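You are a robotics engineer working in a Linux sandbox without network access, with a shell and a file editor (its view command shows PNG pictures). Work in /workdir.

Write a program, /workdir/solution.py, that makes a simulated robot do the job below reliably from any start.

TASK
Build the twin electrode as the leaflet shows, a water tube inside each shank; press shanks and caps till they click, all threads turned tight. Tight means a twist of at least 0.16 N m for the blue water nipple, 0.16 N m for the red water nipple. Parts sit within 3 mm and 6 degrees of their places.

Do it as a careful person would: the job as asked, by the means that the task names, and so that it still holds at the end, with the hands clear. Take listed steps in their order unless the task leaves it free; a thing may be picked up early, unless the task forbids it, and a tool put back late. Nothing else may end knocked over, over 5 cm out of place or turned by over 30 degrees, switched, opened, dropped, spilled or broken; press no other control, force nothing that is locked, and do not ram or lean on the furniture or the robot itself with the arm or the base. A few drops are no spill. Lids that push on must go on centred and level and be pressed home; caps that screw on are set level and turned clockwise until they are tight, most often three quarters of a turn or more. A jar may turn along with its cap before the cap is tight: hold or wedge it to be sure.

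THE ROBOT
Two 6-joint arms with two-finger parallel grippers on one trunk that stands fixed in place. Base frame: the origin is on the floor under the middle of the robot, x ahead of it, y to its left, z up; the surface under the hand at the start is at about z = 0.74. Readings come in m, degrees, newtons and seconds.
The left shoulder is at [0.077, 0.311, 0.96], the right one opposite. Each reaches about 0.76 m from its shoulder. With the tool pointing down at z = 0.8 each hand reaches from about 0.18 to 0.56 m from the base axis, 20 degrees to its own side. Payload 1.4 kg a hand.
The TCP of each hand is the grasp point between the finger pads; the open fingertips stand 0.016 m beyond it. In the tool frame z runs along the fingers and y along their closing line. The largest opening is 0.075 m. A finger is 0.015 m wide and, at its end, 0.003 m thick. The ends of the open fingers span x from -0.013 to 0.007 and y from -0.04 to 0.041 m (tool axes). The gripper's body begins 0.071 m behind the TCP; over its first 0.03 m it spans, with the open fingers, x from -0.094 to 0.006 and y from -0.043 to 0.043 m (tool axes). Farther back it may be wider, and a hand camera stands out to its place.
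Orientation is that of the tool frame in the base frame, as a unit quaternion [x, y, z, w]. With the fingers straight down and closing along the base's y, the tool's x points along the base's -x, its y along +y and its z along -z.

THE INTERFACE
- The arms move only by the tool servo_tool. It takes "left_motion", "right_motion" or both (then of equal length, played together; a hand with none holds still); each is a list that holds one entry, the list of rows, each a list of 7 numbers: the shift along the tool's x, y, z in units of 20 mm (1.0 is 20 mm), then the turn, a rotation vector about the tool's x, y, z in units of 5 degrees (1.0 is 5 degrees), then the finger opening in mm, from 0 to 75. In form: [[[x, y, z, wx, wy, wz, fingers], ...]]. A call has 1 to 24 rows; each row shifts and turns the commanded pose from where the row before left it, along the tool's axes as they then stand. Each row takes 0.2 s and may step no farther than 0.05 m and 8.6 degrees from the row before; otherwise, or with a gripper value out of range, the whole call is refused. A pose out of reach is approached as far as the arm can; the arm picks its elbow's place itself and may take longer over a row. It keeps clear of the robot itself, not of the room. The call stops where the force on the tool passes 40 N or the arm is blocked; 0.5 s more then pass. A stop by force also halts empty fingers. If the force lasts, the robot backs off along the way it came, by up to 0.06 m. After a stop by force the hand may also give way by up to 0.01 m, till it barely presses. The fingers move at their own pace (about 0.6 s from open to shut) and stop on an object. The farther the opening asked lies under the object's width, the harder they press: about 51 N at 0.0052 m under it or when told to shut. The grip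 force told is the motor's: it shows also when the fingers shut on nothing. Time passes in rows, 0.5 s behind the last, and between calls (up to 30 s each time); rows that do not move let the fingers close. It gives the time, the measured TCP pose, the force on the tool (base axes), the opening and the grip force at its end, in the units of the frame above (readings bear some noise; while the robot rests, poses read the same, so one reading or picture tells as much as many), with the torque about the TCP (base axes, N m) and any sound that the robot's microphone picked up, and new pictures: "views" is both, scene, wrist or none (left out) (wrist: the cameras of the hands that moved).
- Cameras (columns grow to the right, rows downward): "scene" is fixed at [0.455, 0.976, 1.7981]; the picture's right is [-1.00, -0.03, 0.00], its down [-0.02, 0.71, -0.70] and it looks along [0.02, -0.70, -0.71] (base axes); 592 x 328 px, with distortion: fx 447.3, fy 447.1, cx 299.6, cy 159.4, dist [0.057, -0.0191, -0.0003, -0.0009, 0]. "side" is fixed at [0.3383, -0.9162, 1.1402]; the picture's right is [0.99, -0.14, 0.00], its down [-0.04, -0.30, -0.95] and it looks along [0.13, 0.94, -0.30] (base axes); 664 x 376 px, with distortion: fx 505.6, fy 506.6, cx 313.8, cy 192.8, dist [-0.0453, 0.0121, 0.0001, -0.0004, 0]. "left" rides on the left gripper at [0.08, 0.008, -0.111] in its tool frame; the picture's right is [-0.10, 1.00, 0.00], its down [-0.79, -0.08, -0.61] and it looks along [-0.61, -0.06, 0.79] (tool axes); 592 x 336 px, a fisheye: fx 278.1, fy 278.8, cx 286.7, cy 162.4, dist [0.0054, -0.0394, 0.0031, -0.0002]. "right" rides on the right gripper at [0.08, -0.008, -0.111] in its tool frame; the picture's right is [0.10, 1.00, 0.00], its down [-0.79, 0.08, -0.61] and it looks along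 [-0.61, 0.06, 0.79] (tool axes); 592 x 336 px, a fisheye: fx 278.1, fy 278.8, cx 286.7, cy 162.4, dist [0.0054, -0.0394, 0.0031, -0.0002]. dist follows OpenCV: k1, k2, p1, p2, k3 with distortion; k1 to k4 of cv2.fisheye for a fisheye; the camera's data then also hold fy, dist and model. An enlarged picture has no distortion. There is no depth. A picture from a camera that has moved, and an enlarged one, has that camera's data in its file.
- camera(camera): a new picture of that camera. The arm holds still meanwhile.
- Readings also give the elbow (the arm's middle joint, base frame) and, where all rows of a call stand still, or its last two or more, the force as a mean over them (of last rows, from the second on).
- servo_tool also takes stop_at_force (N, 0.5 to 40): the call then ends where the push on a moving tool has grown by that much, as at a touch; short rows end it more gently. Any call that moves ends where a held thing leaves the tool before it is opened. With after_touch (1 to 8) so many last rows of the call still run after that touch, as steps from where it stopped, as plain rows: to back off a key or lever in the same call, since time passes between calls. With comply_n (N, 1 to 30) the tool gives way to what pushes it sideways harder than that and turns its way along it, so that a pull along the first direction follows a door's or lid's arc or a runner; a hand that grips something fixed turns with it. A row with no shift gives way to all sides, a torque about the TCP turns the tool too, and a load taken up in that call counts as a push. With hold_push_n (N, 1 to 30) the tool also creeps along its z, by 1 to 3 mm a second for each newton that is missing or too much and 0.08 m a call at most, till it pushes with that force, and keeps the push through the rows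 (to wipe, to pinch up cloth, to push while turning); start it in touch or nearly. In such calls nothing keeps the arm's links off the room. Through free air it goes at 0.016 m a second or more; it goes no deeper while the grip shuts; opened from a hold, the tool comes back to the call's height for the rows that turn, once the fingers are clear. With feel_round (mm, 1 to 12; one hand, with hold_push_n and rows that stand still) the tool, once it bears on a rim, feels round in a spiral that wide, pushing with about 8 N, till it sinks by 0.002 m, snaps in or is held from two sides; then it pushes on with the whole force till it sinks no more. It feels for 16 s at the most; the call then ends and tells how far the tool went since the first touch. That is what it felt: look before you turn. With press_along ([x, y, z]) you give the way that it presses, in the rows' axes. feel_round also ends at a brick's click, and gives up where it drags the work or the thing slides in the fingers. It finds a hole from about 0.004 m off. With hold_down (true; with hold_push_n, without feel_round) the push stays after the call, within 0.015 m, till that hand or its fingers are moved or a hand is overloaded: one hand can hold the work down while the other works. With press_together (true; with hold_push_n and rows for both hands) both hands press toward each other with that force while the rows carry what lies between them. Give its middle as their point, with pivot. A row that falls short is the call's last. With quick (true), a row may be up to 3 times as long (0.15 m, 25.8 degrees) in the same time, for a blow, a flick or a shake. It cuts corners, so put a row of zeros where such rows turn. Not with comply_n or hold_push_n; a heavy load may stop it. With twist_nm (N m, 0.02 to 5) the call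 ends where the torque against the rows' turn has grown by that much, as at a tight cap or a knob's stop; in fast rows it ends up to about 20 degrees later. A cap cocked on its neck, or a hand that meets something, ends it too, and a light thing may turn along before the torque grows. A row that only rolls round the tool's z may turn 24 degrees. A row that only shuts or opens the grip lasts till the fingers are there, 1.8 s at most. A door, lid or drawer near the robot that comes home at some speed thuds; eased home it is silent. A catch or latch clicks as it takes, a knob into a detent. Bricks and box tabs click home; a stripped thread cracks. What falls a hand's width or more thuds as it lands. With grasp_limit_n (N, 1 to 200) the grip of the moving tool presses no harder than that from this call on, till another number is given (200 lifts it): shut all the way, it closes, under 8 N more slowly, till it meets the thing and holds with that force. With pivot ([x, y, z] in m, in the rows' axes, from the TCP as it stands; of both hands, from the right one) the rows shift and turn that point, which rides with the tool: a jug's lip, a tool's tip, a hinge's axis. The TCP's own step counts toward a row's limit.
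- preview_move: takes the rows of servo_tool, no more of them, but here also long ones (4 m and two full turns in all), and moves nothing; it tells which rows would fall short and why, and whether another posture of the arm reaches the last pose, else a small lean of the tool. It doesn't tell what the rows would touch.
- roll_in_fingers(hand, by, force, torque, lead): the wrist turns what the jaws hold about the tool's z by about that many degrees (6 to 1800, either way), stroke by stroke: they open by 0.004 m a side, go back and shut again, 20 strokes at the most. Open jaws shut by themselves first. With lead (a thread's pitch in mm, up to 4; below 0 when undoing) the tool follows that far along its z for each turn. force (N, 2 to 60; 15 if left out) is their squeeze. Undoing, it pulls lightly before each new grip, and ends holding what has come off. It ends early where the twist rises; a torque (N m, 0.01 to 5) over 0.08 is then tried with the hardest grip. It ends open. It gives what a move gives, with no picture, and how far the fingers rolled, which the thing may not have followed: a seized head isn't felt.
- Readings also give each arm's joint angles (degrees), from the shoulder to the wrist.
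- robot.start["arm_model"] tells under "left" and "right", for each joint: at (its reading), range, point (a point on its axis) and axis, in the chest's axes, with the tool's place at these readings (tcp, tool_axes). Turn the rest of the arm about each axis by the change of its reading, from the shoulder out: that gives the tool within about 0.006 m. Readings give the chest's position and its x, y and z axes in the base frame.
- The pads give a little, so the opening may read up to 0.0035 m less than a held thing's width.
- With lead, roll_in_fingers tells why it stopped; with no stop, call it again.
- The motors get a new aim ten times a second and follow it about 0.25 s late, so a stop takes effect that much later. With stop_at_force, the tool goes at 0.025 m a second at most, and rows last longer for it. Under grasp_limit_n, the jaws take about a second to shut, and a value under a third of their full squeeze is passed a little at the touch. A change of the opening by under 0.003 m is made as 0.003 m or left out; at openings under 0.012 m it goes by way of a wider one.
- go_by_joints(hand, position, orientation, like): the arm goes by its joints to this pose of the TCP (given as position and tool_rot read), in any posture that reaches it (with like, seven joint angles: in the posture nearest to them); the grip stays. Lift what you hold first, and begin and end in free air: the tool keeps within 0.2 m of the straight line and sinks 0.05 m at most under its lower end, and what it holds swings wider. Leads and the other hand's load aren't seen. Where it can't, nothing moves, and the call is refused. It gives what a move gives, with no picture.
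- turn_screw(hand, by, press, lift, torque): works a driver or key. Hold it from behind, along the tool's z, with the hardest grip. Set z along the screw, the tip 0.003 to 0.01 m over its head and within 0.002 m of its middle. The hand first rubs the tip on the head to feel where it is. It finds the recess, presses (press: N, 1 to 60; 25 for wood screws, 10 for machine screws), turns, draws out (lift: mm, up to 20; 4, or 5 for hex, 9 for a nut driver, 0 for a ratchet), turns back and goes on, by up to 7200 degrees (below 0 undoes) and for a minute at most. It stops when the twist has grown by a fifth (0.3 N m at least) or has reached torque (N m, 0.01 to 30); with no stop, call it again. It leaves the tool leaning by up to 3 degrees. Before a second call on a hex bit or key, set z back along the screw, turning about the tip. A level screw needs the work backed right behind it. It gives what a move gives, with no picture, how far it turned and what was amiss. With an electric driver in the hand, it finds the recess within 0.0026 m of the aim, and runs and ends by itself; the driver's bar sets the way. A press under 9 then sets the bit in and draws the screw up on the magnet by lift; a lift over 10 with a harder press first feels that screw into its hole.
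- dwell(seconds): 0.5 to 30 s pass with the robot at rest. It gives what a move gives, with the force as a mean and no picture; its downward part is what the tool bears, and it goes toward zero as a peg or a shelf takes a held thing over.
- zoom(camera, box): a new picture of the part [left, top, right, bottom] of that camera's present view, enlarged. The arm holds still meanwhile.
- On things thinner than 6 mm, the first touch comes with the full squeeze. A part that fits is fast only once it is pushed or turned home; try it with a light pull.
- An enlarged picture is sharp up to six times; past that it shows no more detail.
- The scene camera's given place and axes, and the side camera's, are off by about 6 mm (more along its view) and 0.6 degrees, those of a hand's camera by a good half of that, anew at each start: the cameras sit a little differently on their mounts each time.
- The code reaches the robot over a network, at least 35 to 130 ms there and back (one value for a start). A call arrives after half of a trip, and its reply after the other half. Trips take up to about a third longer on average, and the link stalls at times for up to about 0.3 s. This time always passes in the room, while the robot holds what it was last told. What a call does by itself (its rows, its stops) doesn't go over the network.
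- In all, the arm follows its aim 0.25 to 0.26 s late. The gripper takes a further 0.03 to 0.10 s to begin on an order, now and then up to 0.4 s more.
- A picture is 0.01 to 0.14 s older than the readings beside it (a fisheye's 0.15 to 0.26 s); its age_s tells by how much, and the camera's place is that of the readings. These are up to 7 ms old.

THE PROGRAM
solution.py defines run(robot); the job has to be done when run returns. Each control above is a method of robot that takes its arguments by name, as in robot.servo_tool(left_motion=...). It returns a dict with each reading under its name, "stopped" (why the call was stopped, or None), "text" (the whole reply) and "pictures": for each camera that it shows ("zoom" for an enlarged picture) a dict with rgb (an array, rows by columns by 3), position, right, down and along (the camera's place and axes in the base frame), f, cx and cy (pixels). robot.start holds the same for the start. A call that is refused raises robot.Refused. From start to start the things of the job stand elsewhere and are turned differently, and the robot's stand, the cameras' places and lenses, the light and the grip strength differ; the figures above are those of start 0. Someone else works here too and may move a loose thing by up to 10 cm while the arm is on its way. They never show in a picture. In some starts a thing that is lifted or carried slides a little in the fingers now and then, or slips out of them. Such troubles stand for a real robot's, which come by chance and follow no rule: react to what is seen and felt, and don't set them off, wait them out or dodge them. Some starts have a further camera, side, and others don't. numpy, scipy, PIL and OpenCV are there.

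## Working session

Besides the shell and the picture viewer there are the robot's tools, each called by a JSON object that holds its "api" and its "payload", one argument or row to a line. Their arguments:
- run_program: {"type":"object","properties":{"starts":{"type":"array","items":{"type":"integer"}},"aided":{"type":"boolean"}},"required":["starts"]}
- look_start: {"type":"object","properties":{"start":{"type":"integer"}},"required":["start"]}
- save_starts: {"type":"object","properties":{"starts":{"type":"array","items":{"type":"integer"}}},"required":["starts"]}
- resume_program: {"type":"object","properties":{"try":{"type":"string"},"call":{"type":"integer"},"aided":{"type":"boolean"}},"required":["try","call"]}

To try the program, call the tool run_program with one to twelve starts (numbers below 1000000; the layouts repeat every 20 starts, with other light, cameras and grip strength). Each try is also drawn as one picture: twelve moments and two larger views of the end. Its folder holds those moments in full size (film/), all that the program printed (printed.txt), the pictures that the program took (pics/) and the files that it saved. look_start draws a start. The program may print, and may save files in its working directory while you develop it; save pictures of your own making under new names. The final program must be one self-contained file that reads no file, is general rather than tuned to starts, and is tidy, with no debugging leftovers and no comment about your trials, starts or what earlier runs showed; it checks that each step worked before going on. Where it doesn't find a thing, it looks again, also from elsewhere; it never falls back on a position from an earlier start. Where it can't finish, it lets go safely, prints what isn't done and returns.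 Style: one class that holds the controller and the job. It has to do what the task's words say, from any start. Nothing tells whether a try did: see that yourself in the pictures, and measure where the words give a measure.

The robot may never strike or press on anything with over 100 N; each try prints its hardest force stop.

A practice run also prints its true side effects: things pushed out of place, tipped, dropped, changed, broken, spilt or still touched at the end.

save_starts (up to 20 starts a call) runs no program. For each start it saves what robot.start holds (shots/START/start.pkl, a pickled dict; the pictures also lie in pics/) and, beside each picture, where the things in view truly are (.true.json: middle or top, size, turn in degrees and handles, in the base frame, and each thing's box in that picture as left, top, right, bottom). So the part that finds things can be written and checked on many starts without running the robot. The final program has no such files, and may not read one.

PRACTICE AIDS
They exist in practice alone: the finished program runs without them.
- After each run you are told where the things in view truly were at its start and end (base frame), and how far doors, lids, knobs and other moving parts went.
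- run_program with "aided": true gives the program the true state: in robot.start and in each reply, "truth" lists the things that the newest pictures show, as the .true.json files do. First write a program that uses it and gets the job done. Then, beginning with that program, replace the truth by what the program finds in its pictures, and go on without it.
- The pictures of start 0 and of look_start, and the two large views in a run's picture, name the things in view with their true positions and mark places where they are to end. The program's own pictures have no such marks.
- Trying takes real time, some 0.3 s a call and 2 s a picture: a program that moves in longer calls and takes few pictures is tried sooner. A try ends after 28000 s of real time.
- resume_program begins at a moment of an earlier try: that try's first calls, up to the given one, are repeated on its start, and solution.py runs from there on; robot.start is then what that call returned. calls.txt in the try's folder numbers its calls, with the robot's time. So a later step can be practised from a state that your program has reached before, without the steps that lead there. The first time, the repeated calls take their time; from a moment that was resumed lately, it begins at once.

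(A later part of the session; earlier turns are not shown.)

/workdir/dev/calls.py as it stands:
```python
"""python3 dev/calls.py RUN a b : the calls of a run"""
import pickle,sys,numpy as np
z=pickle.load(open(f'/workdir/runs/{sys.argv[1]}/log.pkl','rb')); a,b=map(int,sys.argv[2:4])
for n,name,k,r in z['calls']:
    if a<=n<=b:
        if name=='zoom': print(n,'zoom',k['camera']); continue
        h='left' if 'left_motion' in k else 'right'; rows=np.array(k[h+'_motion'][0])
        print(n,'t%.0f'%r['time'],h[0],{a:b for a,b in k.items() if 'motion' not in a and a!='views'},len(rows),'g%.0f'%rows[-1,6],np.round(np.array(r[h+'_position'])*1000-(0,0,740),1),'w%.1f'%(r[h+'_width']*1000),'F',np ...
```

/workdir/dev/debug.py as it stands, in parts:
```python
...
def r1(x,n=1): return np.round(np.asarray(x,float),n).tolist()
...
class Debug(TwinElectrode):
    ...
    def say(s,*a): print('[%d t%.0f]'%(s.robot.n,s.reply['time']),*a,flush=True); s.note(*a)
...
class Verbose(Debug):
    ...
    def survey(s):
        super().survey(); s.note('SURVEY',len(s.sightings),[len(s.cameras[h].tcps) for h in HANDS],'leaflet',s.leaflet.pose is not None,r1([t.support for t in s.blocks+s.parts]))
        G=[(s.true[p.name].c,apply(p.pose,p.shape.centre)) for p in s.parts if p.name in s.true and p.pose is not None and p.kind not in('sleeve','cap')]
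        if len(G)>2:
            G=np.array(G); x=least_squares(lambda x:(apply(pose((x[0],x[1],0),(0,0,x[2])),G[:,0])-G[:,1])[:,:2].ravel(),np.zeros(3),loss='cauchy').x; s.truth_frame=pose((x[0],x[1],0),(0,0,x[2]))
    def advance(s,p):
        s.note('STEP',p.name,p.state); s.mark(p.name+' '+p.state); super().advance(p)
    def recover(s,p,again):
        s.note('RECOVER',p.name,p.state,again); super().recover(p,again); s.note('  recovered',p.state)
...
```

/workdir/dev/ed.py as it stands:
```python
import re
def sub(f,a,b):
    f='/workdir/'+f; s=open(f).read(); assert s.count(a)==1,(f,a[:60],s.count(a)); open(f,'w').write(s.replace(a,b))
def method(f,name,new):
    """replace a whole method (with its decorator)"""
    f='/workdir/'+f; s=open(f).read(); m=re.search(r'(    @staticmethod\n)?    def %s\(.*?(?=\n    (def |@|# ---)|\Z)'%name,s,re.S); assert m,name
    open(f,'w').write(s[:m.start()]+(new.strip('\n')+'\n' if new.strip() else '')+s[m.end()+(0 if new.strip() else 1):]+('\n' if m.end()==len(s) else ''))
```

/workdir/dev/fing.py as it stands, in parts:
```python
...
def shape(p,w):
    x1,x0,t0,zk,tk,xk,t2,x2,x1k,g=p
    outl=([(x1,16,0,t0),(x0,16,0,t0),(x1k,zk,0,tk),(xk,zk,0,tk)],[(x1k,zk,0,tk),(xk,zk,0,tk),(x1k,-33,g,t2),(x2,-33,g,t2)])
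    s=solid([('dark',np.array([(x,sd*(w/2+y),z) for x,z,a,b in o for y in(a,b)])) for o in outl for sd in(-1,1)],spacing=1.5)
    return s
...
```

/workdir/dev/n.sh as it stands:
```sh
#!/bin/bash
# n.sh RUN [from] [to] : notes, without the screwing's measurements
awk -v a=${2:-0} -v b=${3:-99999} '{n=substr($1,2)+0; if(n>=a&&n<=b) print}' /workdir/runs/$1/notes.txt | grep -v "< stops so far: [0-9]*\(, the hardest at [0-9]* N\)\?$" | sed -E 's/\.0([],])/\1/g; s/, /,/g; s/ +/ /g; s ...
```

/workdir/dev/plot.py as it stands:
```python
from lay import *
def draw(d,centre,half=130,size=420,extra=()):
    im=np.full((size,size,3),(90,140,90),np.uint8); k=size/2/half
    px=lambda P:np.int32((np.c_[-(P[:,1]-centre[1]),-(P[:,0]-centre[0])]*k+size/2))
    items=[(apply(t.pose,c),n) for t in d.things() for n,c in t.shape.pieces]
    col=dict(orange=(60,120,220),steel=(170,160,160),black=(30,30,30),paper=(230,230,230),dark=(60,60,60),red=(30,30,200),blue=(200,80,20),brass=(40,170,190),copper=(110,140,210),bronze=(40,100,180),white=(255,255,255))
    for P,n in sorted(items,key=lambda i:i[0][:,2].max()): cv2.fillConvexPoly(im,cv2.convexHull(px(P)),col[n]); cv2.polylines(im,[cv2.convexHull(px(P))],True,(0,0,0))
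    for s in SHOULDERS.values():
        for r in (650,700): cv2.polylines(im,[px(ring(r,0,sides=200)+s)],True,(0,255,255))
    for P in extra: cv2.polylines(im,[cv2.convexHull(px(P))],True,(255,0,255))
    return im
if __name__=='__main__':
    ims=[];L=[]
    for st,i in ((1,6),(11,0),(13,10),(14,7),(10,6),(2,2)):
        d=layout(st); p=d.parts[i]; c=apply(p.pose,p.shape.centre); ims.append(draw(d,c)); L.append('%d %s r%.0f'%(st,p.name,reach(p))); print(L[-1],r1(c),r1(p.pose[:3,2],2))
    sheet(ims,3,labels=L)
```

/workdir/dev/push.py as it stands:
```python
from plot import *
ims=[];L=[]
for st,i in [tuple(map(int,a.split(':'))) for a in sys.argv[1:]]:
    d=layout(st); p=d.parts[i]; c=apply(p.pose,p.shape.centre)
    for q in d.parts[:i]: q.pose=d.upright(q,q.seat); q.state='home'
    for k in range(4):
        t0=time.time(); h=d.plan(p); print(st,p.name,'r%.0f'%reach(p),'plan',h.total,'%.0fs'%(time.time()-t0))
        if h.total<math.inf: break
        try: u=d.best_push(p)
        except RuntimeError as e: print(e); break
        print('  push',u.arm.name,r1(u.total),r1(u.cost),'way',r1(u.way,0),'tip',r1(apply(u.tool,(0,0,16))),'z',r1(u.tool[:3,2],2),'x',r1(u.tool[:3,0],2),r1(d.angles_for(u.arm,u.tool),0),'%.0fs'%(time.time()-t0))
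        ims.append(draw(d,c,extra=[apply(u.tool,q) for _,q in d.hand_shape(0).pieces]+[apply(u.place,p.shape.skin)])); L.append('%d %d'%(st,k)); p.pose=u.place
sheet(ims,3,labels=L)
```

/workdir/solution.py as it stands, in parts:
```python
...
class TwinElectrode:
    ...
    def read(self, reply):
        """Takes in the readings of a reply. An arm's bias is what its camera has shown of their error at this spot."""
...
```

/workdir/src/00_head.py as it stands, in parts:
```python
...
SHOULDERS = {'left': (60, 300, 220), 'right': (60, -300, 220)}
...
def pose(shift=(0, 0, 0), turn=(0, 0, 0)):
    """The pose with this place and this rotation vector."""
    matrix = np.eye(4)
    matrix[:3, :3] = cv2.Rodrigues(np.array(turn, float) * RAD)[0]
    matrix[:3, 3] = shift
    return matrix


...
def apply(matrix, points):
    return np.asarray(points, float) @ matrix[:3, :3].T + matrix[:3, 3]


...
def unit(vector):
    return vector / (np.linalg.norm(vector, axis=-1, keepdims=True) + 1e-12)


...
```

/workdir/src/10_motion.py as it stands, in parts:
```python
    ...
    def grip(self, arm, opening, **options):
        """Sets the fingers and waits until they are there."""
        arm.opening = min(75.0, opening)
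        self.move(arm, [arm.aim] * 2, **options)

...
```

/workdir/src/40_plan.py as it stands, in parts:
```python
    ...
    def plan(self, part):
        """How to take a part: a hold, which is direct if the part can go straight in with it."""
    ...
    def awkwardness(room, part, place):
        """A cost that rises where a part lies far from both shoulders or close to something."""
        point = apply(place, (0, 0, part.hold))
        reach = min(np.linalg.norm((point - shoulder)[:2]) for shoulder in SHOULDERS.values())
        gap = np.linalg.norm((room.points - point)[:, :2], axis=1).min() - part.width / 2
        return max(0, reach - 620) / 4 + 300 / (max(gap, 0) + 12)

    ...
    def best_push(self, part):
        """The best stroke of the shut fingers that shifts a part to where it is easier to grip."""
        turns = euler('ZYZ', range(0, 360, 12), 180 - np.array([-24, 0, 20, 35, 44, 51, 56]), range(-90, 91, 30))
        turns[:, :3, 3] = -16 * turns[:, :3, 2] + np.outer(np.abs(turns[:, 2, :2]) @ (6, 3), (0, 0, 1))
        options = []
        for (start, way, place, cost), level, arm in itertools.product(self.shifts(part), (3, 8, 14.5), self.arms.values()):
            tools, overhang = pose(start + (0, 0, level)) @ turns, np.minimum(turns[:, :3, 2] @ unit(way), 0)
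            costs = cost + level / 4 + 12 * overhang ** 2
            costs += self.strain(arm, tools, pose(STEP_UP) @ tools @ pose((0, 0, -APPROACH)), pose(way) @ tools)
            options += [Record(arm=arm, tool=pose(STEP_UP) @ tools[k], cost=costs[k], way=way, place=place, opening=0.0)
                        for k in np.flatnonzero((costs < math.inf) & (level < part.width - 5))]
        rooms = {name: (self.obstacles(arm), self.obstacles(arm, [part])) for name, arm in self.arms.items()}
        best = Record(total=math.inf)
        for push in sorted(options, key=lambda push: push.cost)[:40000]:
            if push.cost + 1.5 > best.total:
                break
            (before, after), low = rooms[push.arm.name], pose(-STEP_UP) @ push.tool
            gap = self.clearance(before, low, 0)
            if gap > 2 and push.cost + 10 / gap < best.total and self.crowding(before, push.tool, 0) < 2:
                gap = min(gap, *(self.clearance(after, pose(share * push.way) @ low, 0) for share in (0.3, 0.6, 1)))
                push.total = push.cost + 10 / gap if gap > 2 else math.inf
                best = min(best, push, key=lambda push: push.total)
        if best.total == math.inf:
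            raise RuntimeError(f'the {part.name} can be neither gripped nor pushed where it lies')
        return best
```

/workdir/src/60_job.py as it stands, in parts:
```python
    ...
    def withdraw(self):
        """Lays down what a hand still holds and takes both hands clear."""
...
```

View /workdir/dev/t.png

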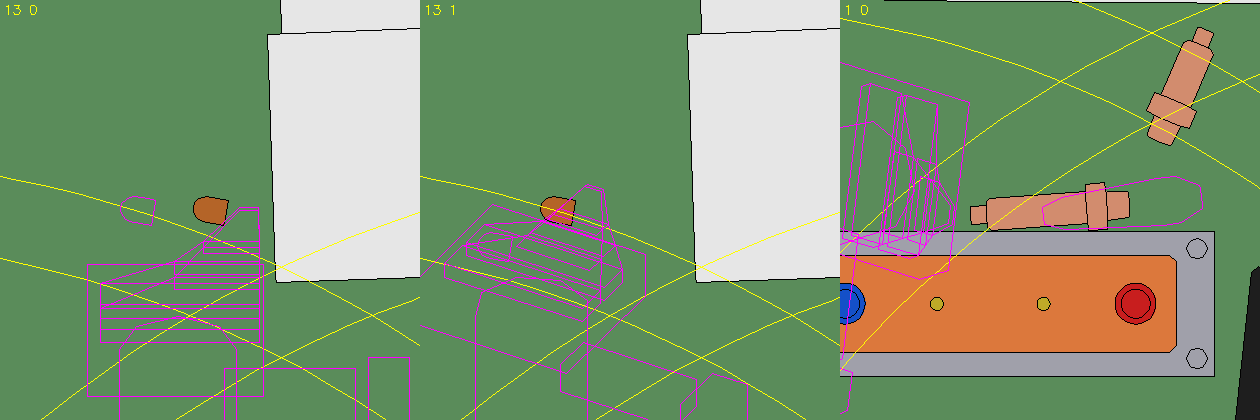

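```bash
cd /workdir/dev; cat > e.py <<'E'
from ed import *
P='src/40_plan.py'
sub(P,'''        turns[:, :3, 3] = -16 * turns[:, :3, 2] + np.outer''','''        turns[:, :3, 3] = turns[:, :3, 2] * (-11, -11, -16) + np.outer''')
sub(P,'''180 - np.array([-24, 0, 20, 35, 44, 51, 56]), range(-90, 91, 30))''','''180 - np.array([-24, 0, 20, 35, 44, 50, 54, 58]), range(-75, 76, 25))''')
sub(P,'''            tools, overhang = pose(start + (0, 0, level)) @ turns, np.minimum(turns[:, :3, 2] @ unit(way), 0)
            costs = cost + level / 4 + 12 * overhang ** 2
''','''            tools, slants = pose(start + (0, 0, level)) @ turns, np.minimum(unit(way) @ turns[:, :3, (0, 2)], 0)
            costs = cost + level / 4 + 12 * (slants ** 2).sum(axis=1)
''')
sub(P,'''shifts a part to where it is easier to grip."""''','''shifts a part to where it is easier to grip.

        The fingers should neither push with their slanted edge nor hang over the part.
        """''')
sub(P,'(3, 8, 14.5)','(3, 6, 9, 14.5)')
E
python3 e.py; export OMP_NUM_THREADS=1; python3 push.py 13:10 1:6
```

```text
13 long shank's welding cap r715 plan inf 0s
  push left 1.2 -1.4 way [14.0, 51.0, 0.0] tip [725.3, 18.7, 21.8] z [0.69, -0.5, -0.53] x [0.46, 0.86, -0.22] [-24.0, 78.0, 51.0, -7.0, 10.0, 82.0] 0s
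13 long shank's welding cap r712 plan inf 0s
  push left 1.7 -0.0 way [0.0, 53.0, 0.0] tip [743.5, 61.5, 24.8] z [0.77, -0.34, -0.53] x [0.27, 0.94, -0.22] [-22.0, 79.0, 48.0, -5.0, 1.0, 76.0] 0s
13 long shank's welding cap r700 plan inf 0s
  push left 0.5 -1.0 way [-14.0, 51.0, 0.0] tip [750.4, 107.1, 24.8] z [0.83, -0.18, -0.53] x [0.07, 0.97, -0.22] [-21.0, 79.0, 48.0, -5.0, -7.0, 70.0] 0s
13 long shank's welding cap r679 plan 8.102403569049642 0s
1 long shank r574 plan inf 6s
  push left 3.8 1.6 way [-0.0, -53.0, 0.0] tip [581.6, 124.6, 26.3] z [0.31, -0.14, -0.94] x [-0.95, -0.04, -0.31] [-16.0, 64.0, 53.0, 44.0, 3.0, -18.0] 26s
1 long shank r596 plan 12.474712643869378 4s
```

View /workdir/dev/t.png

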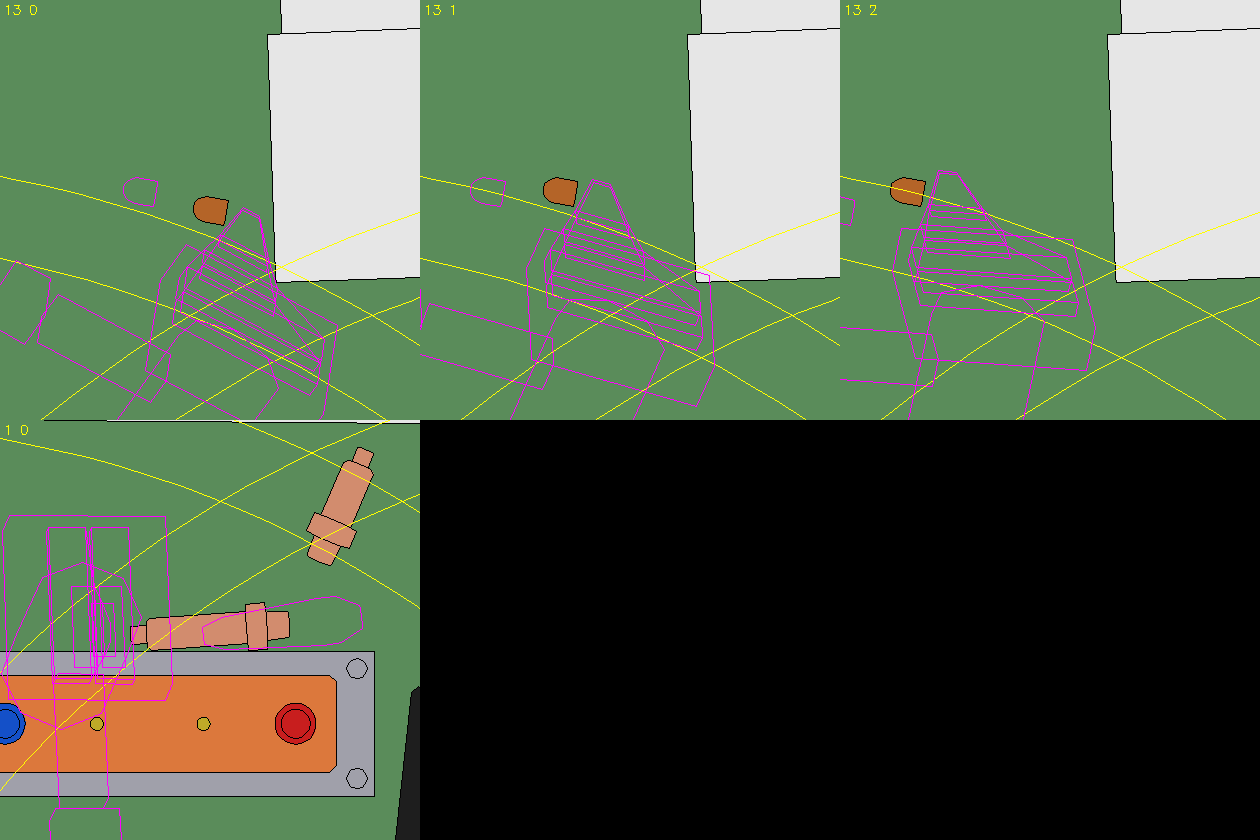

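```bash
cd /workdir/dev; cat > e.py <<'E'
from ed import *
P='src/40_plan.py'
sub(P,'max(0, reach - 620) / 4','max(0, reach - 620) / 2')
E
python3 e.py; export OMP_NUM_THREADS=1; python3 push.py 13:10; cd ..; python3 dev/build.py run; python3 -c "import ast;ast.parse(open('solution.py').read())"; cat dev/build.py
```

```text
13 long shank's welding cap r715 plan inf 0s
  push left -6.0 -8.3 way [-51.0, 14.0, 0.0] tip [752.0, 36.0, 27.8] z [0.69, -0.5, -0.53] x [0.46, 0.86, -0.22] [-21.0, 84.0, 37.0, 2.0, 13.0, 83.0] 0s
13 long shank's welding cap r671 plan 8.099479859723315 0s
2119 lines
"""python3 dev/build.py [tail]  -> solution.py (with a dev tail) or the final text"""
import sys,glob
def text(tail=None):
    s=''.join(open(f).read() for f in sorted(glob.glob('/workdir/src/*.py')))
    if tail: s+='\n\n'+open('/workdir/dev/debug.py').read()+'\n\n'+open(f'/workdir/dev/tail_{tail}.py').read()
    return s
if __name__=='__main__':
    s=text(sys.argv[1] if len(sys.argv)>1 else None); compile(s,'solution.py','exec'); open('/workdir/solution.py','w').write(s); print(len(s.splitlines()),'lines')
```

View /workdir/dev/t.png

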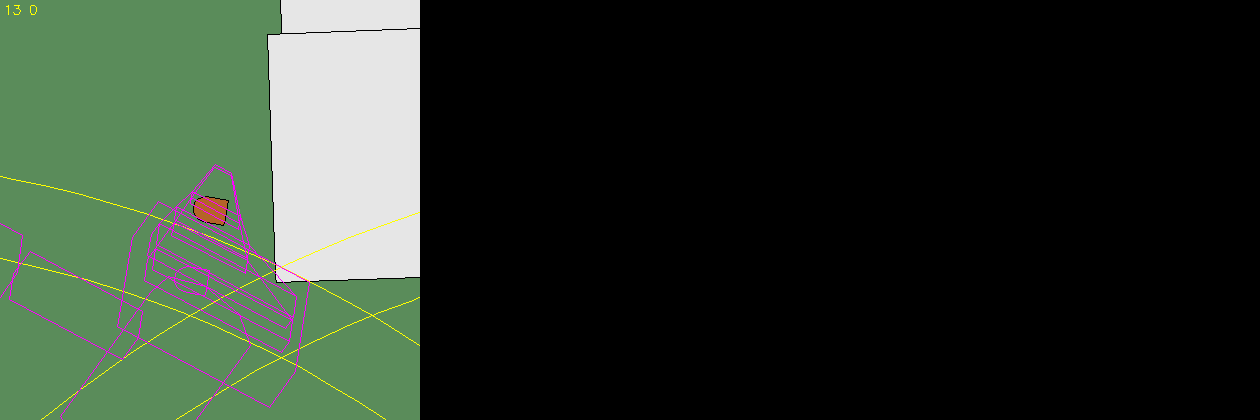

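```bash
cd /workdir; cat > dev/tail_x.py <<'E'
class Test(Verbose):
    def main(s):
        s.survey()
        for p in [s.parts[k] for k in (6,7,10,11)]:
            if p.pose is None: s.say('none',p.name); continue
            c=apply(p.pose,p.shape.centre); r=min(np.linalg.norm((c-q)[:2]) for q in SHOULDERS.values())
            if r>690 or s.plan(p).total==math.inf:
                for k in range(7):
                    try: s.advance(p)
                    except RuntimeError as e: s.say('ERR',e); s.recover(p,False)
                    s.say(p.name,p.state,p.moves,r1(s.true[p.name].c,0))
                    if p.state=='held' or p.moves: break
        s.withdraw()
E
python3 dev/build.py x
```

```text
2126 lines
```

{"api": "run_program", "payload": {
  "starts": [1,21,13,33,53,14],
  "aided": true
}}

```text
start 1: the program ran to its end; ended at 400 s after 176 calls; force stops 0; side effects: none; picture: runs/025_start1/film.png
truly, at the start (base frame, m): long water tube middle [0.416, 0.303, 0.791], turned -86.0 degrees; spatter sleeve middle [0.571, 0.399, 0.752], turned -146.0 degrees; short water tube middle [0.471, -0.079, 0.779], turned -96.0 degrees; spatter sleeve middle [0.544, -0.211, 0.752], turned 13.0 degrees; long shank middle [0.583, 0.063, 0.752], turned 94.0 degrees; welding cap middle [0.656, 0.406, 0.748], turned 83.0 degrees; blue water nipple middle [0.433, 0.132, 0.753], turned 179.0 degrees; blue dust cap middle [0.475, 0.37, 0.75], turned -38.0 degrees; short shank middle [0.66, -0.019, 0.752], turned -23.0 degrees; welding cap middle [0.44, -0.346, 0.748], turned 144.0 degrees; red water nipple middle [0.655, -0.156, 0.753], turned -155.0 degrees; red dust cap middle [0.558, -0.163, 0.75], turned 90.0 degrees; short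 shank block middle [0.471, -0.079, 0.75], turned -96.0 degrees; long shank block middle [0.416, 0.303, 0.75], turned -86.0 degrees
truly, at the end (base frame, m): long water tube middle [0.416, 0.303, 0.791], turned -86.0 degrees; spatter sleeve middle [0.571, 0.399, 0.752], turned -146.0 degrees; short water tube middle [0.471, -0.079, 0.779], turned -96.0 degrees; spatter sleeve middle [0.544, -0.211, 0.752], turned 13.0 degrees; long shank middle [0.583, 0.063, 0.752], turned 94.0 degrees; welding cap middle [0.656, 0.406, 0.748], turned 83.0 degrees; blue water nipple middle [0.433, 0.132, 0.753], turned 179.0 degrees; blue dust cap middle [0.475, 0.37, 0.75], turned -38.0 degrees; short shank middle [0.66, -0.019, 0.752], turned -23.0 degrees; welding cap middle [0.44, -0.346, 0.748], turned 144.0 degrees; red water nipple middle [0.655, -0.156, 0.753], turned -155.0 degrees; red dust cap middle [0.558, -0.163, 0.75], turned 90.0 degrees; long shank block middle [0.416, 0.303, 0.75], turned -86.0 degrees
[97 t151] ERR the long shank is not where it was seen
[100 t155] long shank loose 0 [583.0, 63.0, 12.0]
[115 t200] long shank loose 0 [583.0, 63.0, 12.0]
[135 t259] long shank loose 0 [583.0, 63.0, 12.0]
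[144 t289] ERR the long shank is not where it was seen
[147 t293] long shank loose 0 [583.0, 63.0, 12.0]
[153 t321] ERR the long shank is not where it was seen
[156 t325] long shank loose 0 [583.0, 63.0, 12.0]
[162 t356] ERR the long shank is not where it was seen
[165 t359] long shank loose 0 [583.0, 63.0, 12.0]
[171 t389] ERR the long shank is not where it was seen
[174 t393] long shank loose 0 [583.0, 63.0, 12.0]
real 541 s, cpu 192 s, sim 400 s, calls 176, pics 57

start 21: the program ran to its end; ended at 406 s after 183 calls; force stops 0; side effects: none; picture: runs/025_start21/film.png
truly, at the start (base frame, m): long water tube middle [0.416, 0.303, 0.791], turned -86.0 degrees; spatter sleeve middle [0.571, 0.399, 0.752], turned -146.0 degrees; short water tube middle [0.471, -0.079, 0.779], turned -96.0 degrees; spatter sleeve middle [0.544, -0.211, 0.752], turned 13.0 degrees; long shank middle [0.583, 0.063, 0.752], turned 94.0 degrees; welding cap middle [0.656, 0.406, 0.748], turned 83.0 degrees; blue water nipple middle [0.433, 0.132, 0.753], turned 179.0 degrees; blue dust cap middle [0.475, 0.37, 0.75], turned -38.0 degrees; short shank middle [0.66, -0.019, 0.752], turned -23.0 degrees; welding cap middle [0.44, -0.346, 0.748], turned 144.0 degrees; red water nipple middle [0.655, -0.156, 0.753], turned -155.0 degrees; red dust cap middle [0.558, -0.163, 0.75], turned 90.0 degrees; short shank block middle [0.471, -0.079, 0.75], turned -96.0 degrees; long shank block middle [0.416, 0.303, 0.75], turned -86.0 degrees
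truly, at the end (base frame, m): long water tube middle [0.416, 0.303, 0.791], turned -86.0 degrees; spatter sleeve middle [0.571, 0.399, 0.752], turned -146.0 degrees; short water tube middle [0.471, -0.079, 0.779], turned -96.0 degrees; spatter sleeve middle [0.544, -0.211, 0.752], turned 13.0 degrees; long shank middle [0.583, 0.038, 0.752], turned 94.0 degrees; welding cap middle [0.656, 0.406, 0.748], turned 83.0 degrees; blue water nipple middle [0.433, 0.132, 0.753], turned 179.0 degrees; blue dust cap middle [0.475, 0.37, 0.75], turned -38.0 degrees; short shank middle [0.66, -0.019, 0.752], turned -23.0 degrees; welding cap middle [0.44, -0.346, 0.748], turned 144.0 degrees; red water nipple middle [0.655, -0.156, 0.753], turned -155.0 degrees; red dust cap middle [0.558, -0.163, 0.75], turned 90.0 degrees; long shank block middle [0.416, 0.303, 0.75], turned -86.0 degrees
[104 t159] long shank loose 0 [583.0, 41.0, 12.0]
[117 t197] long shank loose 0 [583.0, 40.0, 12.0]
[131 t239] long shank loose 0 [583.0, 39.0, 12.0]
[137 t266] ERR the long shank is not where it was seen
[140 t269] long shank loose 0 [583.0, 39.0, 12.0]
[155 t313] long shank loose 0 [583.0, 38.0, 12.0]
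[161 t344] ERR the long shank is not where it was seen
[164 t348] long shank loose 0 [583.0, 38.0, 12.0]
[179 t398] long shank loose 0 [583.0, 38.0, 12.0]
real 535 s, cpu 170 s, sim 406 s, calls 183, pics 54

start 13: the program ran to its end; ended at 226 s after 146 calls; force stops 0; side effects: none; picture: runs/025_start13/film.png
truly, at the start (base frame, m): long water tube middle [0.497, 0.144, 0.791], turned -107.0 degrees; spatter sleeve middle [0.336, 0.066, 0.752], turned 55.0 degrees; short water tube middle [0.398, -0.325, 0.779], turned -88.0 degrees; spatter sleeve middle [0.371, -0.163, 0.752], turned -70.0 degrees; long shank middle [0.497, 0.297, 0.752], turned 112.0 degrees; welding cap middle [0.728, 0.044, 0.748], turned 80.0 degrees; blue water nipple middle [0.487, 0.194, 0.756], turned 64.0 degrees; blue dust cap middle [0.735, 0.135, 0.75], turned 71.0 degrees; short shank middle [0.628, -0.42, 0.752], turned 33.0 degrees; welding cap middle [0.469, -0.082, 0.748], turned 109.0 degrees; red water nipple middle [0.506, -0.288, 0.753], turned 167.0 degrees; red dust cap middle [0.326, -0.114, 0.75], turned 98.0 degrees; short shank block middle [0.398, -0.325, 0.75], turned -88.0 degrees; long shank block middle [0.497, 0.144, 0.75], turned -107.0 degrees
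truly, at the end (base frame, m): long water tube middle [0.497, 0.144, 0.791], turned -107.0 degrees; spatter sleeve middle [0.336, 0.066, 0.752], turned 55.0 degrees; short water tube middle [0.398, -0.325, 0.779], turned -88.0 degrees; spatter sleeve middle [0.371, -0.163, 0.752], turned -70.0 degrees; long shank middle [0.497, 0.297, 0.752], turned 112.0 degrees; welding cap middle [0.355, -0.016, 0.748], turned -149.0 degrees; blue water nipple middle [0.487, 0.194, 0.756], turned 64.0 degrees; blue dust cap middle [0.735, 0.135, 0.75], turned 71.0 degrees; short shank middle [0.628, -0.42, 0.752], turned 33.0 degrees; welding cap middle [0.469, -0.082, 0.748], turned 109.0 degrees; red water nipple middle [0.506, -0.288, 0.753], turned 167.0 degrees; red dust cap middle [0.326, -0.114, 0.75], turned 98.0 degrees; short shank block middle [0.398, -0.325, 0.75], turned -88.0 degrees; long shank block middle [0.497, 0.144, 0.75], turned -107.0 degrees
[100 t137] long shank's welding cap loose 0 [705.0, 49.0, 8.0]
[111 t157] ERR the fingers missed the long shank's welding cap
[114 t161] long shank's welding cap loose 0 [628.0, 167.0, 8.0]
[145 t222] long shank's welding cap loose 1 [355.0, -16.0, 8.0]
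real 269 s, cpu 42 s, sim 226 s, calls 146, pics 48

start 33: the program ran to its end; ended at 200 s after 127 calls; force stops 0; side effects: none; picture: runs/025_start33/film.png
truly, at the start (base frame, m): long water tube middle [0.497, 0.144, 0.791], turned -107.0 degrees; spatter sleeve middle [0.336, 0.066, 0.752], turned 55.0 degrees; short water tube middle [0.398, -0.325, 0.779], turned -88.0 degrees; spatter sleeve middle [0.371, -0.163, 0.752], turned -70.0 degrees; long shank middle [0.497, 0.297, 0.752], turned 112.0 degrees; welding cap middle [0.728, 0.044, 0.748], turned 80.0 degrees; blue water nipple middle [0.487, 0.194, 0.756], turned 64.0 degrees; blue dust cap middle [0.735, 0.135, 0.75], turned 71.0 degrees; short shank middle [0.628, -0.42, 0.752], turned 33.0 degrees; welding cap middle [0.469, -0.082, 0.748], turned 109.0 degrees; red water nipple middle [0.506, -0.288, 0.753], turned 167.0 degrees; red dust cap middle [0.326, -0.114, 0.75], turned 98.0 degrees; short shank block middle [0.398, -0.325, 0.75], turned -88.0 degrees; long shank block middle [0.497, 0.144, 0.75], turned -107.0 degrees
truly, at the end (base frame, m): long water tube middle [0.497, 0.144, 0.791], turned -107.0 degrees; spatter sleeve middle [0.336, 0.066, 0.752], turned 55.0 degrees; short water tube middle [0.398, -0.325, 0.779], turned -88.0 degrees; spatter sleeve middle [0.371, -0.163, 0.752], turned -70.0 degrees; long shank middle [0.497, 0.297, 0.752], turned 112.0 degrees; welding cap middle [0.384, -0.02, 0.748], turned 152.0 degrees; blue water nipple middle [0.487, 0.194, 0.756], turned 64.0 degrees; blue dust cap middle [0.735, 0.135, 0.75], turned 71.0 degrees; short shank middle [0.628, -0.42, 0.752], turned 33.0 degrees; welding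 cap middle [0.469, -0.082, 0.748], turned 109.0 degrees; red water nipple middle [0.506, -0.288, 0.753], turned 167.0 degrees; red dust cap middle [0.326, -0.114, 0.75], turned 98.0 degrees; short shank block middle [0.398, -0.325, 0.75], turned -88.0 degrees; long shank block middle [0.497, 0.144, 0.75], turned -107.0 degrees
[107 t156] long shank's welding cap loose 0 [706.0, 49.0, 8.0]
[125 t192] long shank's welding cap loose 1 [384.0, -20.0, 8.0]
real 238 s, cpu 35 s, sim 200 s, calls 127, pics 45

start 53: the program ran to its end; ended at 173 s after 112 calls; force stops 0; side effects: none; picture: runs/025_start53/film.png
truly, at the start (base frame, m): long water tube middle [0.497, 0.144, 0.791], turned -107.0 degrees; spatter sleeve middle [0.336, 0.066, 0.752], turned 55.0 degrees; short water tube middle [0.398, -0.325, 0.779], turned -88.0 degrees; spatter sleeve middle [0.371, -0.163, 0.752], turned -70.0 degrees; long shank middle [0.497, 0.297, 0.752], turned 112.0 degrees; welding cap middle [0.728, 0.044, 0.748], turned 80.0 degrees; blue water nipple middle [0.487, 0.194, 0.756], turned 64.0 degrees; blue dust cap middle [0.735, 0.135, 0.75], turned 71.0 degrees; short shank middle [0.628, -0.42, 0.752], turned 33.0 degrees; welding cap middle [0.469, -0.082, 0.748], turned 109.0 degrees; red water nipple middle [0.506, -0.288, 0.753], turned 167.0 degrees; red dust cap middle [0.326, -0.114, 0.75], turned 98.0 degrees; short shank block middle [0.398, -0.325, 0.75], turned -88.0 degrees; long shank block middle [0.497, 0.144, 0.75], turned -107.0 degrees
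truly, at the end (base frame, m): long water tube middle [0.497, 0.144, 0.791], turned -107.0 degrees; spatter sleeve middle [0.336, 0.066, 0.752], turned 55.0 degrees; short water tube middle [0.398, -0.325, 0.779], turned -88.0 degrees; spatter sleeve middle [0.371, -0.163, 0.752], turned -70.0 degrees; long shank middle [0.497, 0.297, 0.752], turned 112.0 degrees; welding cap middle [0.378, -0.018, 0.748], turned 151.0 degrees; blue water nipple middle [0.487, 0.194, 0.756], turned 64.0 degrees; blue dust cap middle [0.735, 0.135, 0.75], turned 71.0 degrees; short shank middle [0.628, -0.42, 0.752], turned 33.0 degrees; welding cap middle [0.469, -0.082, 0.748], turned 109.0 degrees; red water nipple middle [0.506, -0.288, 0.753], turned 167.0 degrees; red dust cap middle [0.326, -0.114, 0.75], turned 98.0 degrees; short shank block middle [0.398, -0.325, 0.75], turned -88.0 degrees; long shank block middle [0.497, 0.144, 0.75], turned -107.0 degrees
[93 t132] long shank's welding cap loose 0 [703.0, 49.0, 8.0]
[110 t165] long shank's welding cap loose 1 [378.0, -18.0, 8.0]
real 211 s, cpu 30 s, sim 173 s, calls 112, pics 39

start 14: the program ran to its end; ended at 329 s after 201 calls; force stops 0; side effects: none; picture: runs/025_start14/film.png
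truly, at the start (base frame, m): long water tube middle [0.457, 0.24, 0.791], turned -85.0 degrees; spatter sleeve middle [0.384, 0.152, 0.752], turned -121.0 degrees; short water tube middle [0.508, -0.284, 0.779], turned -100.0 degrees; spatter sleeve middle [0.355, -0.157, 0.752], turned -127.0 degrees; long shank middle [0.395, -0.037, 0.752], turned -142.0 degrees; welding cap middle [0.633, 0.118, 0.748], turned 162.0 degrees; blue water nipple middle [0.564, 0.215, 0.753], turned -39.0 degrees; blue dust cap middle [0.633, 0.308, 0.75], turned 48.0 degrees; short shank middle [0.762, -0.233, 0.752], turned 168.0 degrees; welding cap middle [0.381, -0.283, 0.748], turned -18.0 degrees; red water nipple middle [0.608, -0.395, 0.753], turned -178.0 degrees; red dust cap middle [0.414, -0.11, 0.75], turned -135.0 degrees; short shank block middle [0.508, -0.284, 0.75], turned -100.0 degrees; long shank block middle [0.457, 0.24, 0.75], turned -85.0 degrees
truly, at the end (base frame, m): long water tube middle [0.457, 0.24, 0.791], turned -85.0 degrees; spatter sleeve middle [0.384, 0.152, 0.752], turned -121.0 degrees; short water tube middle [0.508, -0.284, 0.779], turned -100.0 degrees; spatter sleeve middle [0.355, -0.157, 0.752], turned -127.0 degrees; long shank middle [0.395, -0.037, 0.752], turned -142.0 degrees; welding cap middle [0.633, 0.118, 0.748], turned 162.0 degrees; blue water nipple middle [0.564, 0.215, 0.753], turned -39.0 degrees; blue dust cap middle [0.633, 0.308, 0.75], turned 48.0 degrees; short shank middle [0.769, -0.257, 0.752], turned -156.0 degrees; welding cap middle [0.381, -0.283, 0.748], turned -18.0 degrees; red water nipple middle [0.608, -0.395, 0.753], turned -178.0 degrees; red dust cap middle [0.414, -0.11, 0.75], turned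 -135.0 degrees; long shank block middle [0.457, 0.24, 0.75], turned -85.0 degrees; short shank block middle [0.508, -0.284, 0.75], turned -100.0 degrees
[108 t158] short shank loose 0 [763.0, -239.0, 12.0]
[123 t186] short shank loose 0 [763.0, -244.0, 12.0]
[138 t214] short shank loose 0 [760.0, -239.0, 12.0]
[153 t242] short shank loose 0 [761.0, -244.0, 12.0]
[167 t268] short shank loose 0 [757.0, -242.0, 12.0]
[178 t287] ERR the right arm was stopped: stopped in row 1 (right hand): the held thing left the tool; the commanded pose is now the measured one
[181 t291] short shank loose 0 [767.0, -250.0, 12.0]
[197 t319] short shank loose 0 [769.0, -257.0, 12.0]
real 364 s, cpu 39 s, sim 329 s, calls 201, pics 55
```

```bash
cd /workdir; for r in 1 21 14; do echo == $r; W=150 dev/n.sh 025_start$r 60 200 | grep -v "STEP\|RECOVER\|recovered\|plan NONE" | head -24; done;  W=150 dev/n.sh 025_start13 95 145
```

```text
== 1
[91 t120] SURVEY 13 [5,4] leaflet True [2.7,1,1.3,0.7,0.8,0.9,0.4,1.1,0.4,1.1,0.5,1.2,0.4,1.6]
[94 t128] identify left [0.83,0.45] [591,77,12] [-0.1,0.99,-0.05]
[94 t128] SHOVE left 3.8 [-0,-53,0] [588.2,136.4,27.5] [0.29,-0.5,-0.82]
[97 t151] last look [0.33] [-0.1,-5.3,1.1,2.1,-0.1,2.1]
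[97 t151] ERR the long shank is not where it was seen
[100 t155] long shank loose 0 [583,63,12]
[103 t159] identify left [0.84,0.37] [590,75,12] [-0.1,0.99,-0.06]
[103 t159] SHOVE left 3.8 [-0,-53,0] [587.6,134.6,27.5] [0.29,-0.5,-0.82]
[106 t181] last look [0.67] [-0.1,-6.2,3,6.7,-0.3,3.3]
[115 t200] long shank loose 0 [583,63,12]
[118 t204] identify left [0.37,0.13] [585,34,12] [0.1,-0.99,-0.05]
[124 t213] identify left [0.88,0.48] [589,74,13] [-0.1,0.99,-0.06]
[124 t213] SHOVE left 4.3 [-0,-53,0] [586.3,133.4,33] [0.29,-0.5,-0.82]
[127 t242] last look [0.7] [-0.1,-5,2.2,7,-0.4,5]
[135 t259] long shank loose 0 [583,63,12]
[141 t267] identify left [0.81,0.38] [591,77,12] [-0.09,0.99,-0.06]
[141 t267] SHOVE left 3.9 [-0,-53,0] [588.2,136.4,27.5] [0.29,-0.5,-0.82]
[144 t289] last look [0.31] [-0.1,-5.7,1.1,1.7,-0.1,1.6]
[144 t289] ERR the long shank is not where it was seen
[147 t293] long shank loose 0 [583,63,12]
[150 t296] identify left [0.81,0.33] [590,74,12] [-0.09,0.99,-0.06]
[150 t296] SHOVE left 4.0 [-0,-53,0] [587.3,134,27.5] [0.29,-0.5,-0.82]
[153 t321] last look [0.31] [-0.1,-4.6,-1,1.5,0,-0.7]
[153 t321] ERR the long shank is not where it was seen
== 21
[90 t112] SURVEY 13 [5,4] leaflet True [0.4,1.1,0.7,1.4,0.9,1.2,0.2,0.9,0.4,1.2,1.6,1.5,1.2,2.4]
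[93 t120] identify left [0.77,0.46] [590,76,12] [-0.1,0.99,-0.05]
[93 t120] SHOVE left 3.5 [-0,-53,0] [587.7,135.7,27.5] [0.29,-0.5,-0.82]
[96 t142] last look [0.53] [-0.2,-4.5,-1,5,-0.1,0.8]
[104 t159] long shank loose 0 [583,41,12]
[107 t162] identify left [0.76,0.22] [590,52,12] [-0.09,0.99,-0.05]
[107 t162] SHOVE left 3.7 [-0,-53,0] [587.4,111.4,27.5] [0.29,-0.5,-0.82]
[110 t182] last look [0.67] [-0.1,-5.7,0.5,6.4,-0.3,2.2]
[117 t197] long shank loose 0 [583,40,12]
[120 t201] identify left [0.73,0.3] [590,50,12] [-0.09,0.99,-0.06]
[120 t201] SHOVE left 3.8 [-0,-53,0] [587.3,109.7,27.5] [0.29,-0.5,-0.82]
[123 t222] last look [0.66] [-0.1,-5.4,1.2,6.1,-0.2,3.3]
[131 t239] long shank loose 0 [583,39,12]
[134 t243] identify left [0.76,0.39] [589,49,12] [-0.09,0.99,-0.05]
[134 t243] SHOVE left 4.2 [-0,-53,0] [586.7,108.9,33] [0.29,-0.5,-0.82]
[137 t266] last look [0.48] [-0.1,-4.1,0.6,1.2,0.1,1.3]
[137 t266] ERR the long shank is not where it was seen
[140 t269] long shank loose 0 [583,39,12]
[143 t273] identify left [0.78,0.36] [590,49,12] [-0.09,0.99,-0.05]
[143 t273] SHOVE left 3.7 [-0,-53,0] [587.5,108.9,27.5] [0.29,-0.5,-0.82]
[146 t294] last look [0.61] [-0.1,-6.4,0.2,6.5,-0.3,2.6]
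[155 t313] long shank loose 0 [583,38,12]
[158 t317] identify left [0.78,0.34] [589,49,12] [-0.09,0.99,-0.06]
[158 t317] SHOVE left 4.0 [-0,-53,0] [587.1,108.5,27.5] [0.29,-0.5,-0.82]
== 14
[93 t130] SURVEY 14 [5,5] leaflet True [5.2,2.2,2.6,1.1,1.3,1.4,1,0.2,0.8,0.5,2.2,2.1,1,1.4]
[93 t130] plan left tilt 70.0 open 38 total 5.1 direct
[96 t134] identify right [0.76,0.45] [778,-193,12] [-0.99,0.15,-0.06]
[96 t134] SHOVE right -8.8 [-27,-46,0] [764.3,-165.3,21.6] [0.79,0.17,-0.59]
[99 t139] last look [0.73] [0.4,0.2,-1.3,-0.4,0.2,0.2]
[108 t158] short shank loose 0 [763,-239,12]
[111 t162] identify right [0.8,0.45] [777,-202,12] [-0.94,-0.33,-0.05]
[111 t162] SHOVE right -9.7 [-27,-46,0] [770.3,-179.6,21.6] [0.79,0.17,-0.59]
[114 t167] last look [0.71] [0.2,-0.4,-3.2,-0.6,0.2,1.1]
[123 t186] short shank loose 0 [763,-244,12]
[126 t190] identify right [0.81,0.49] [778,-208,12] [-0.77,-0.63,-0.05]
[126 t190] SHOVE right -6.3 [-46,26,0] [780.5,-239.6,26.2] [0.83,0.18,-0.53]
[129 t195] last look [0.75] [0.4,0.6,-2.3,-1,0.1,0.8]
[138 t214] short shank loose 0 [760,-239,12]
[141 t218] identify right [0.72,0.43] [774,-202,12] [-0.97,-0.22,-0.05]
[141 t218] SHOVE right -10.6 [-27,-46,0] [764.7,-178.9,21.6] [0.79,0.17,-0.59]
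[144 t224] last look [0.73] [0.1,0.5,-3.2,-0.7,0.2,0.3]
[153 t242] short shank loose 0 [761,-244,12]
[156 t246] identify right [0.8,0.45] [776,-208,12] [-0.79,-0.61,-0.05]
[156 t246] SHOVE right -6.9 [-51,14,0] [783.9,-233.2,29.2] [0.77,0.34,-0.53]
[159 t251] last look [0.78] [-0.1,2.9,-2,-1,0.4,0.9]
[167 t268] short shank loose 0 [757,-242,12]
[170 t272] identify right [0.77,0.45] [771,-203,12] [-0.94,-0.33,-0.05]
[170 t272] plan right tilt 22.0 open 50 total 13.1 ROUGH
[100 t137] long shank's welding cap loose 0 [705,49,8]
[100 t137] STEP long shank's welding cap loose
[103 t141] identify left [0.93,0.14] [698,52,8] [0.21,0.98,-0]
[103 t141] plan left tilt 84.0 open 46 total 9.2 ROUGH
[106 t146] last look [0.98] [-0.1,-2.5,4.8,-7.3,-0.2,-0]
[111 t157] ERR the fingers missed the long shank's welding cap
[111 t157] RECOVER long shank's welding cap loose False
[114 t161] recovered loose
[114 t161] long shank's welding cap loose 0 [628,167,8]
[114 t161] STEP long shank's welding cap loose
[123 t172] identify left [0.74,0.09] [618,173,8] [0.91,0.41,0]
[126 t177] identify left [0.71,0.05] [618,171,8] [0.86,0.52,0.01]
[129 t182] identify right [0.82,0.11] [625,176,9] [0.91,0.41,0]
[129 t182] plan left tilt 0.0 open 34 total 3.8 ROUGH
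[133 t195] last look [0.93] [1.2,0.3,-6.8,-0.4,0.1,0]
[138 t206] closed left width 15.4 in hand [9.8,0,7.8] [-0.7,-0,0.71]
[145 t222] long shank's welding cap loose 1 [355,-16,8]
[145 t222] plan right tilt 72.0 open 46 total 8.0 ROUGH
```

```bash
cd /workdir/dev; export OMP_NUM_THREADS=1; python3 pv.py 025_start1 94 97 106 127; cp t.png t2.png; python3 pv.py 025_start14 96 99 114 129;  python3 -c "
import cv2,numpy as np
cv2.imwrite('t.png',np.vstack([cv2.imread('t2.png'),cv2.imread('t.png')]))"; cd ..; python3 dev/calls.py 025_start1 104 115 j; python3 dev/calls.py 025_start13 104 111 j
```

```text
104 t180 l {} 7 g0 [567.5 142.5  75.5] w0.0 F [-6.  1.  2.] M [0.07, 0.04, -0.07] [ 9 55  0 66 36 64  6]  []
105 t181 l {} 2 g0 [567.6 143.8  75.5] w0.0 F [-1.  0.  1.] M [0.03, 0.04, -0.01] [ 9 55  0 66 36 64  6]  []
106 zoom left
107 t184 l {} 13 g0 [587.7 135.8  52.2] w0.0 F [-2.  1. -0.] M [0.0, -0.05, -0.03] [ 9 64  0 55 38 64  7]  []
108 t186 l {} 8 g0 [586.3 134.3  49.2] w0.0 F [-2.  0. -0.] M [0.02, -0.01, -0.01] [ 9 64  0 55 38 64  7]  []
109 t188 l {} 8 g0 [588.6 133.   52. ] w0.0 F [-1.  1. -0.] M [-0.03, -0.01, -0.01] [10 64  0 54 38 64  7]  []
110 t190 l {} 4 g0 [593.5 126.5  43.9] w0.0 F [-4.  1.  0.] M [-0.01, -0.02, -0.01] [10 66  0 52 38 64  8]  []
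111 t191 l {} 5 g0 [594.9 126.4  31.6] w0.0 F [-2. -0.  1.] M [-0.01, 0.02, -0.03] [10 68  0 52 36 64  8]  []
112 t195 l {} 18 g0 [592.9  73.8  30.8] w0.0 F [-3.  2. -0.] M [0.04, -0.06, -0.04] [16 70  0 48 36 67 13]  []
113 t196 l {} 3 g0 [594.4  77.5  30.4] w0.0 F [ 7. -2. -1.] M [0.05, 0.05, 0.02] [15 70  0 48 36 67 13]  []
114 t198 l {} 5 g0 [591.5  79.1  36. ] w0.0 F [-0. -0. -1.] M [0.0, -0.06, 0.04] [15 69  0 48 37 67 13]  []
115 t200 l {} 5 g0 [581.3  97.3  66.2] w0.0 F [ 3. -2. -1.] M [-0.01, -0.04, 0.03] [14 62  0 54 38 66 12]  []
104 t145 l {} 7 g46 [662.   45.2  49.9] w46.0 F [-7.  3.  1.] M [-0.02, -0.04, 0.02] [ 26  66   0  61   0 104   7]  []
105 t146 l {} 2 g46 [663.   44.8  51.9] w46.0 F [-3.  1.  1.] M [-0.03, -0.03, 0.04] [ 26  66   0  61   1 104   7]  []
106 zoom left
107 t149 l {} 12 g46 [687.2  49.1  29. ] w46.0 F [-6.  4.  1.] M [0.03, 0.06, 0.02] [ 25  75   0  47   6 103   6]  []
108 t151 l {} 8 g46 [685.4  49.3  30.7] w46.0 F [ 3. -2. -1.] M [0.01, 0.01, -0.03] [ 25  74   0  48   6 103   6]  []
109 t153 l {} 8 g46 [687.5  48.7  36.3] w46.0 F [-2.  1. -0.] M [0.01, 0.01, -0.01] [ 25  74   0  48   6 103   6]  []
110 t155 l {} 4 g46 [699.   45.1  32.8] w46.0 F [-7.  3.  2.] M [-0.01, -0.03, -0.02] [ 24  79   0  39   9 103   6]  []
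111 t157 l {'grasp_limit_n': 30} 2 g0 [701.3  45.2  33.6] w0.0 F [ 1. -0.  0.] M [0.03, 0.02, -0.01] [ 24  79   0  38   9 103   6]  []
```

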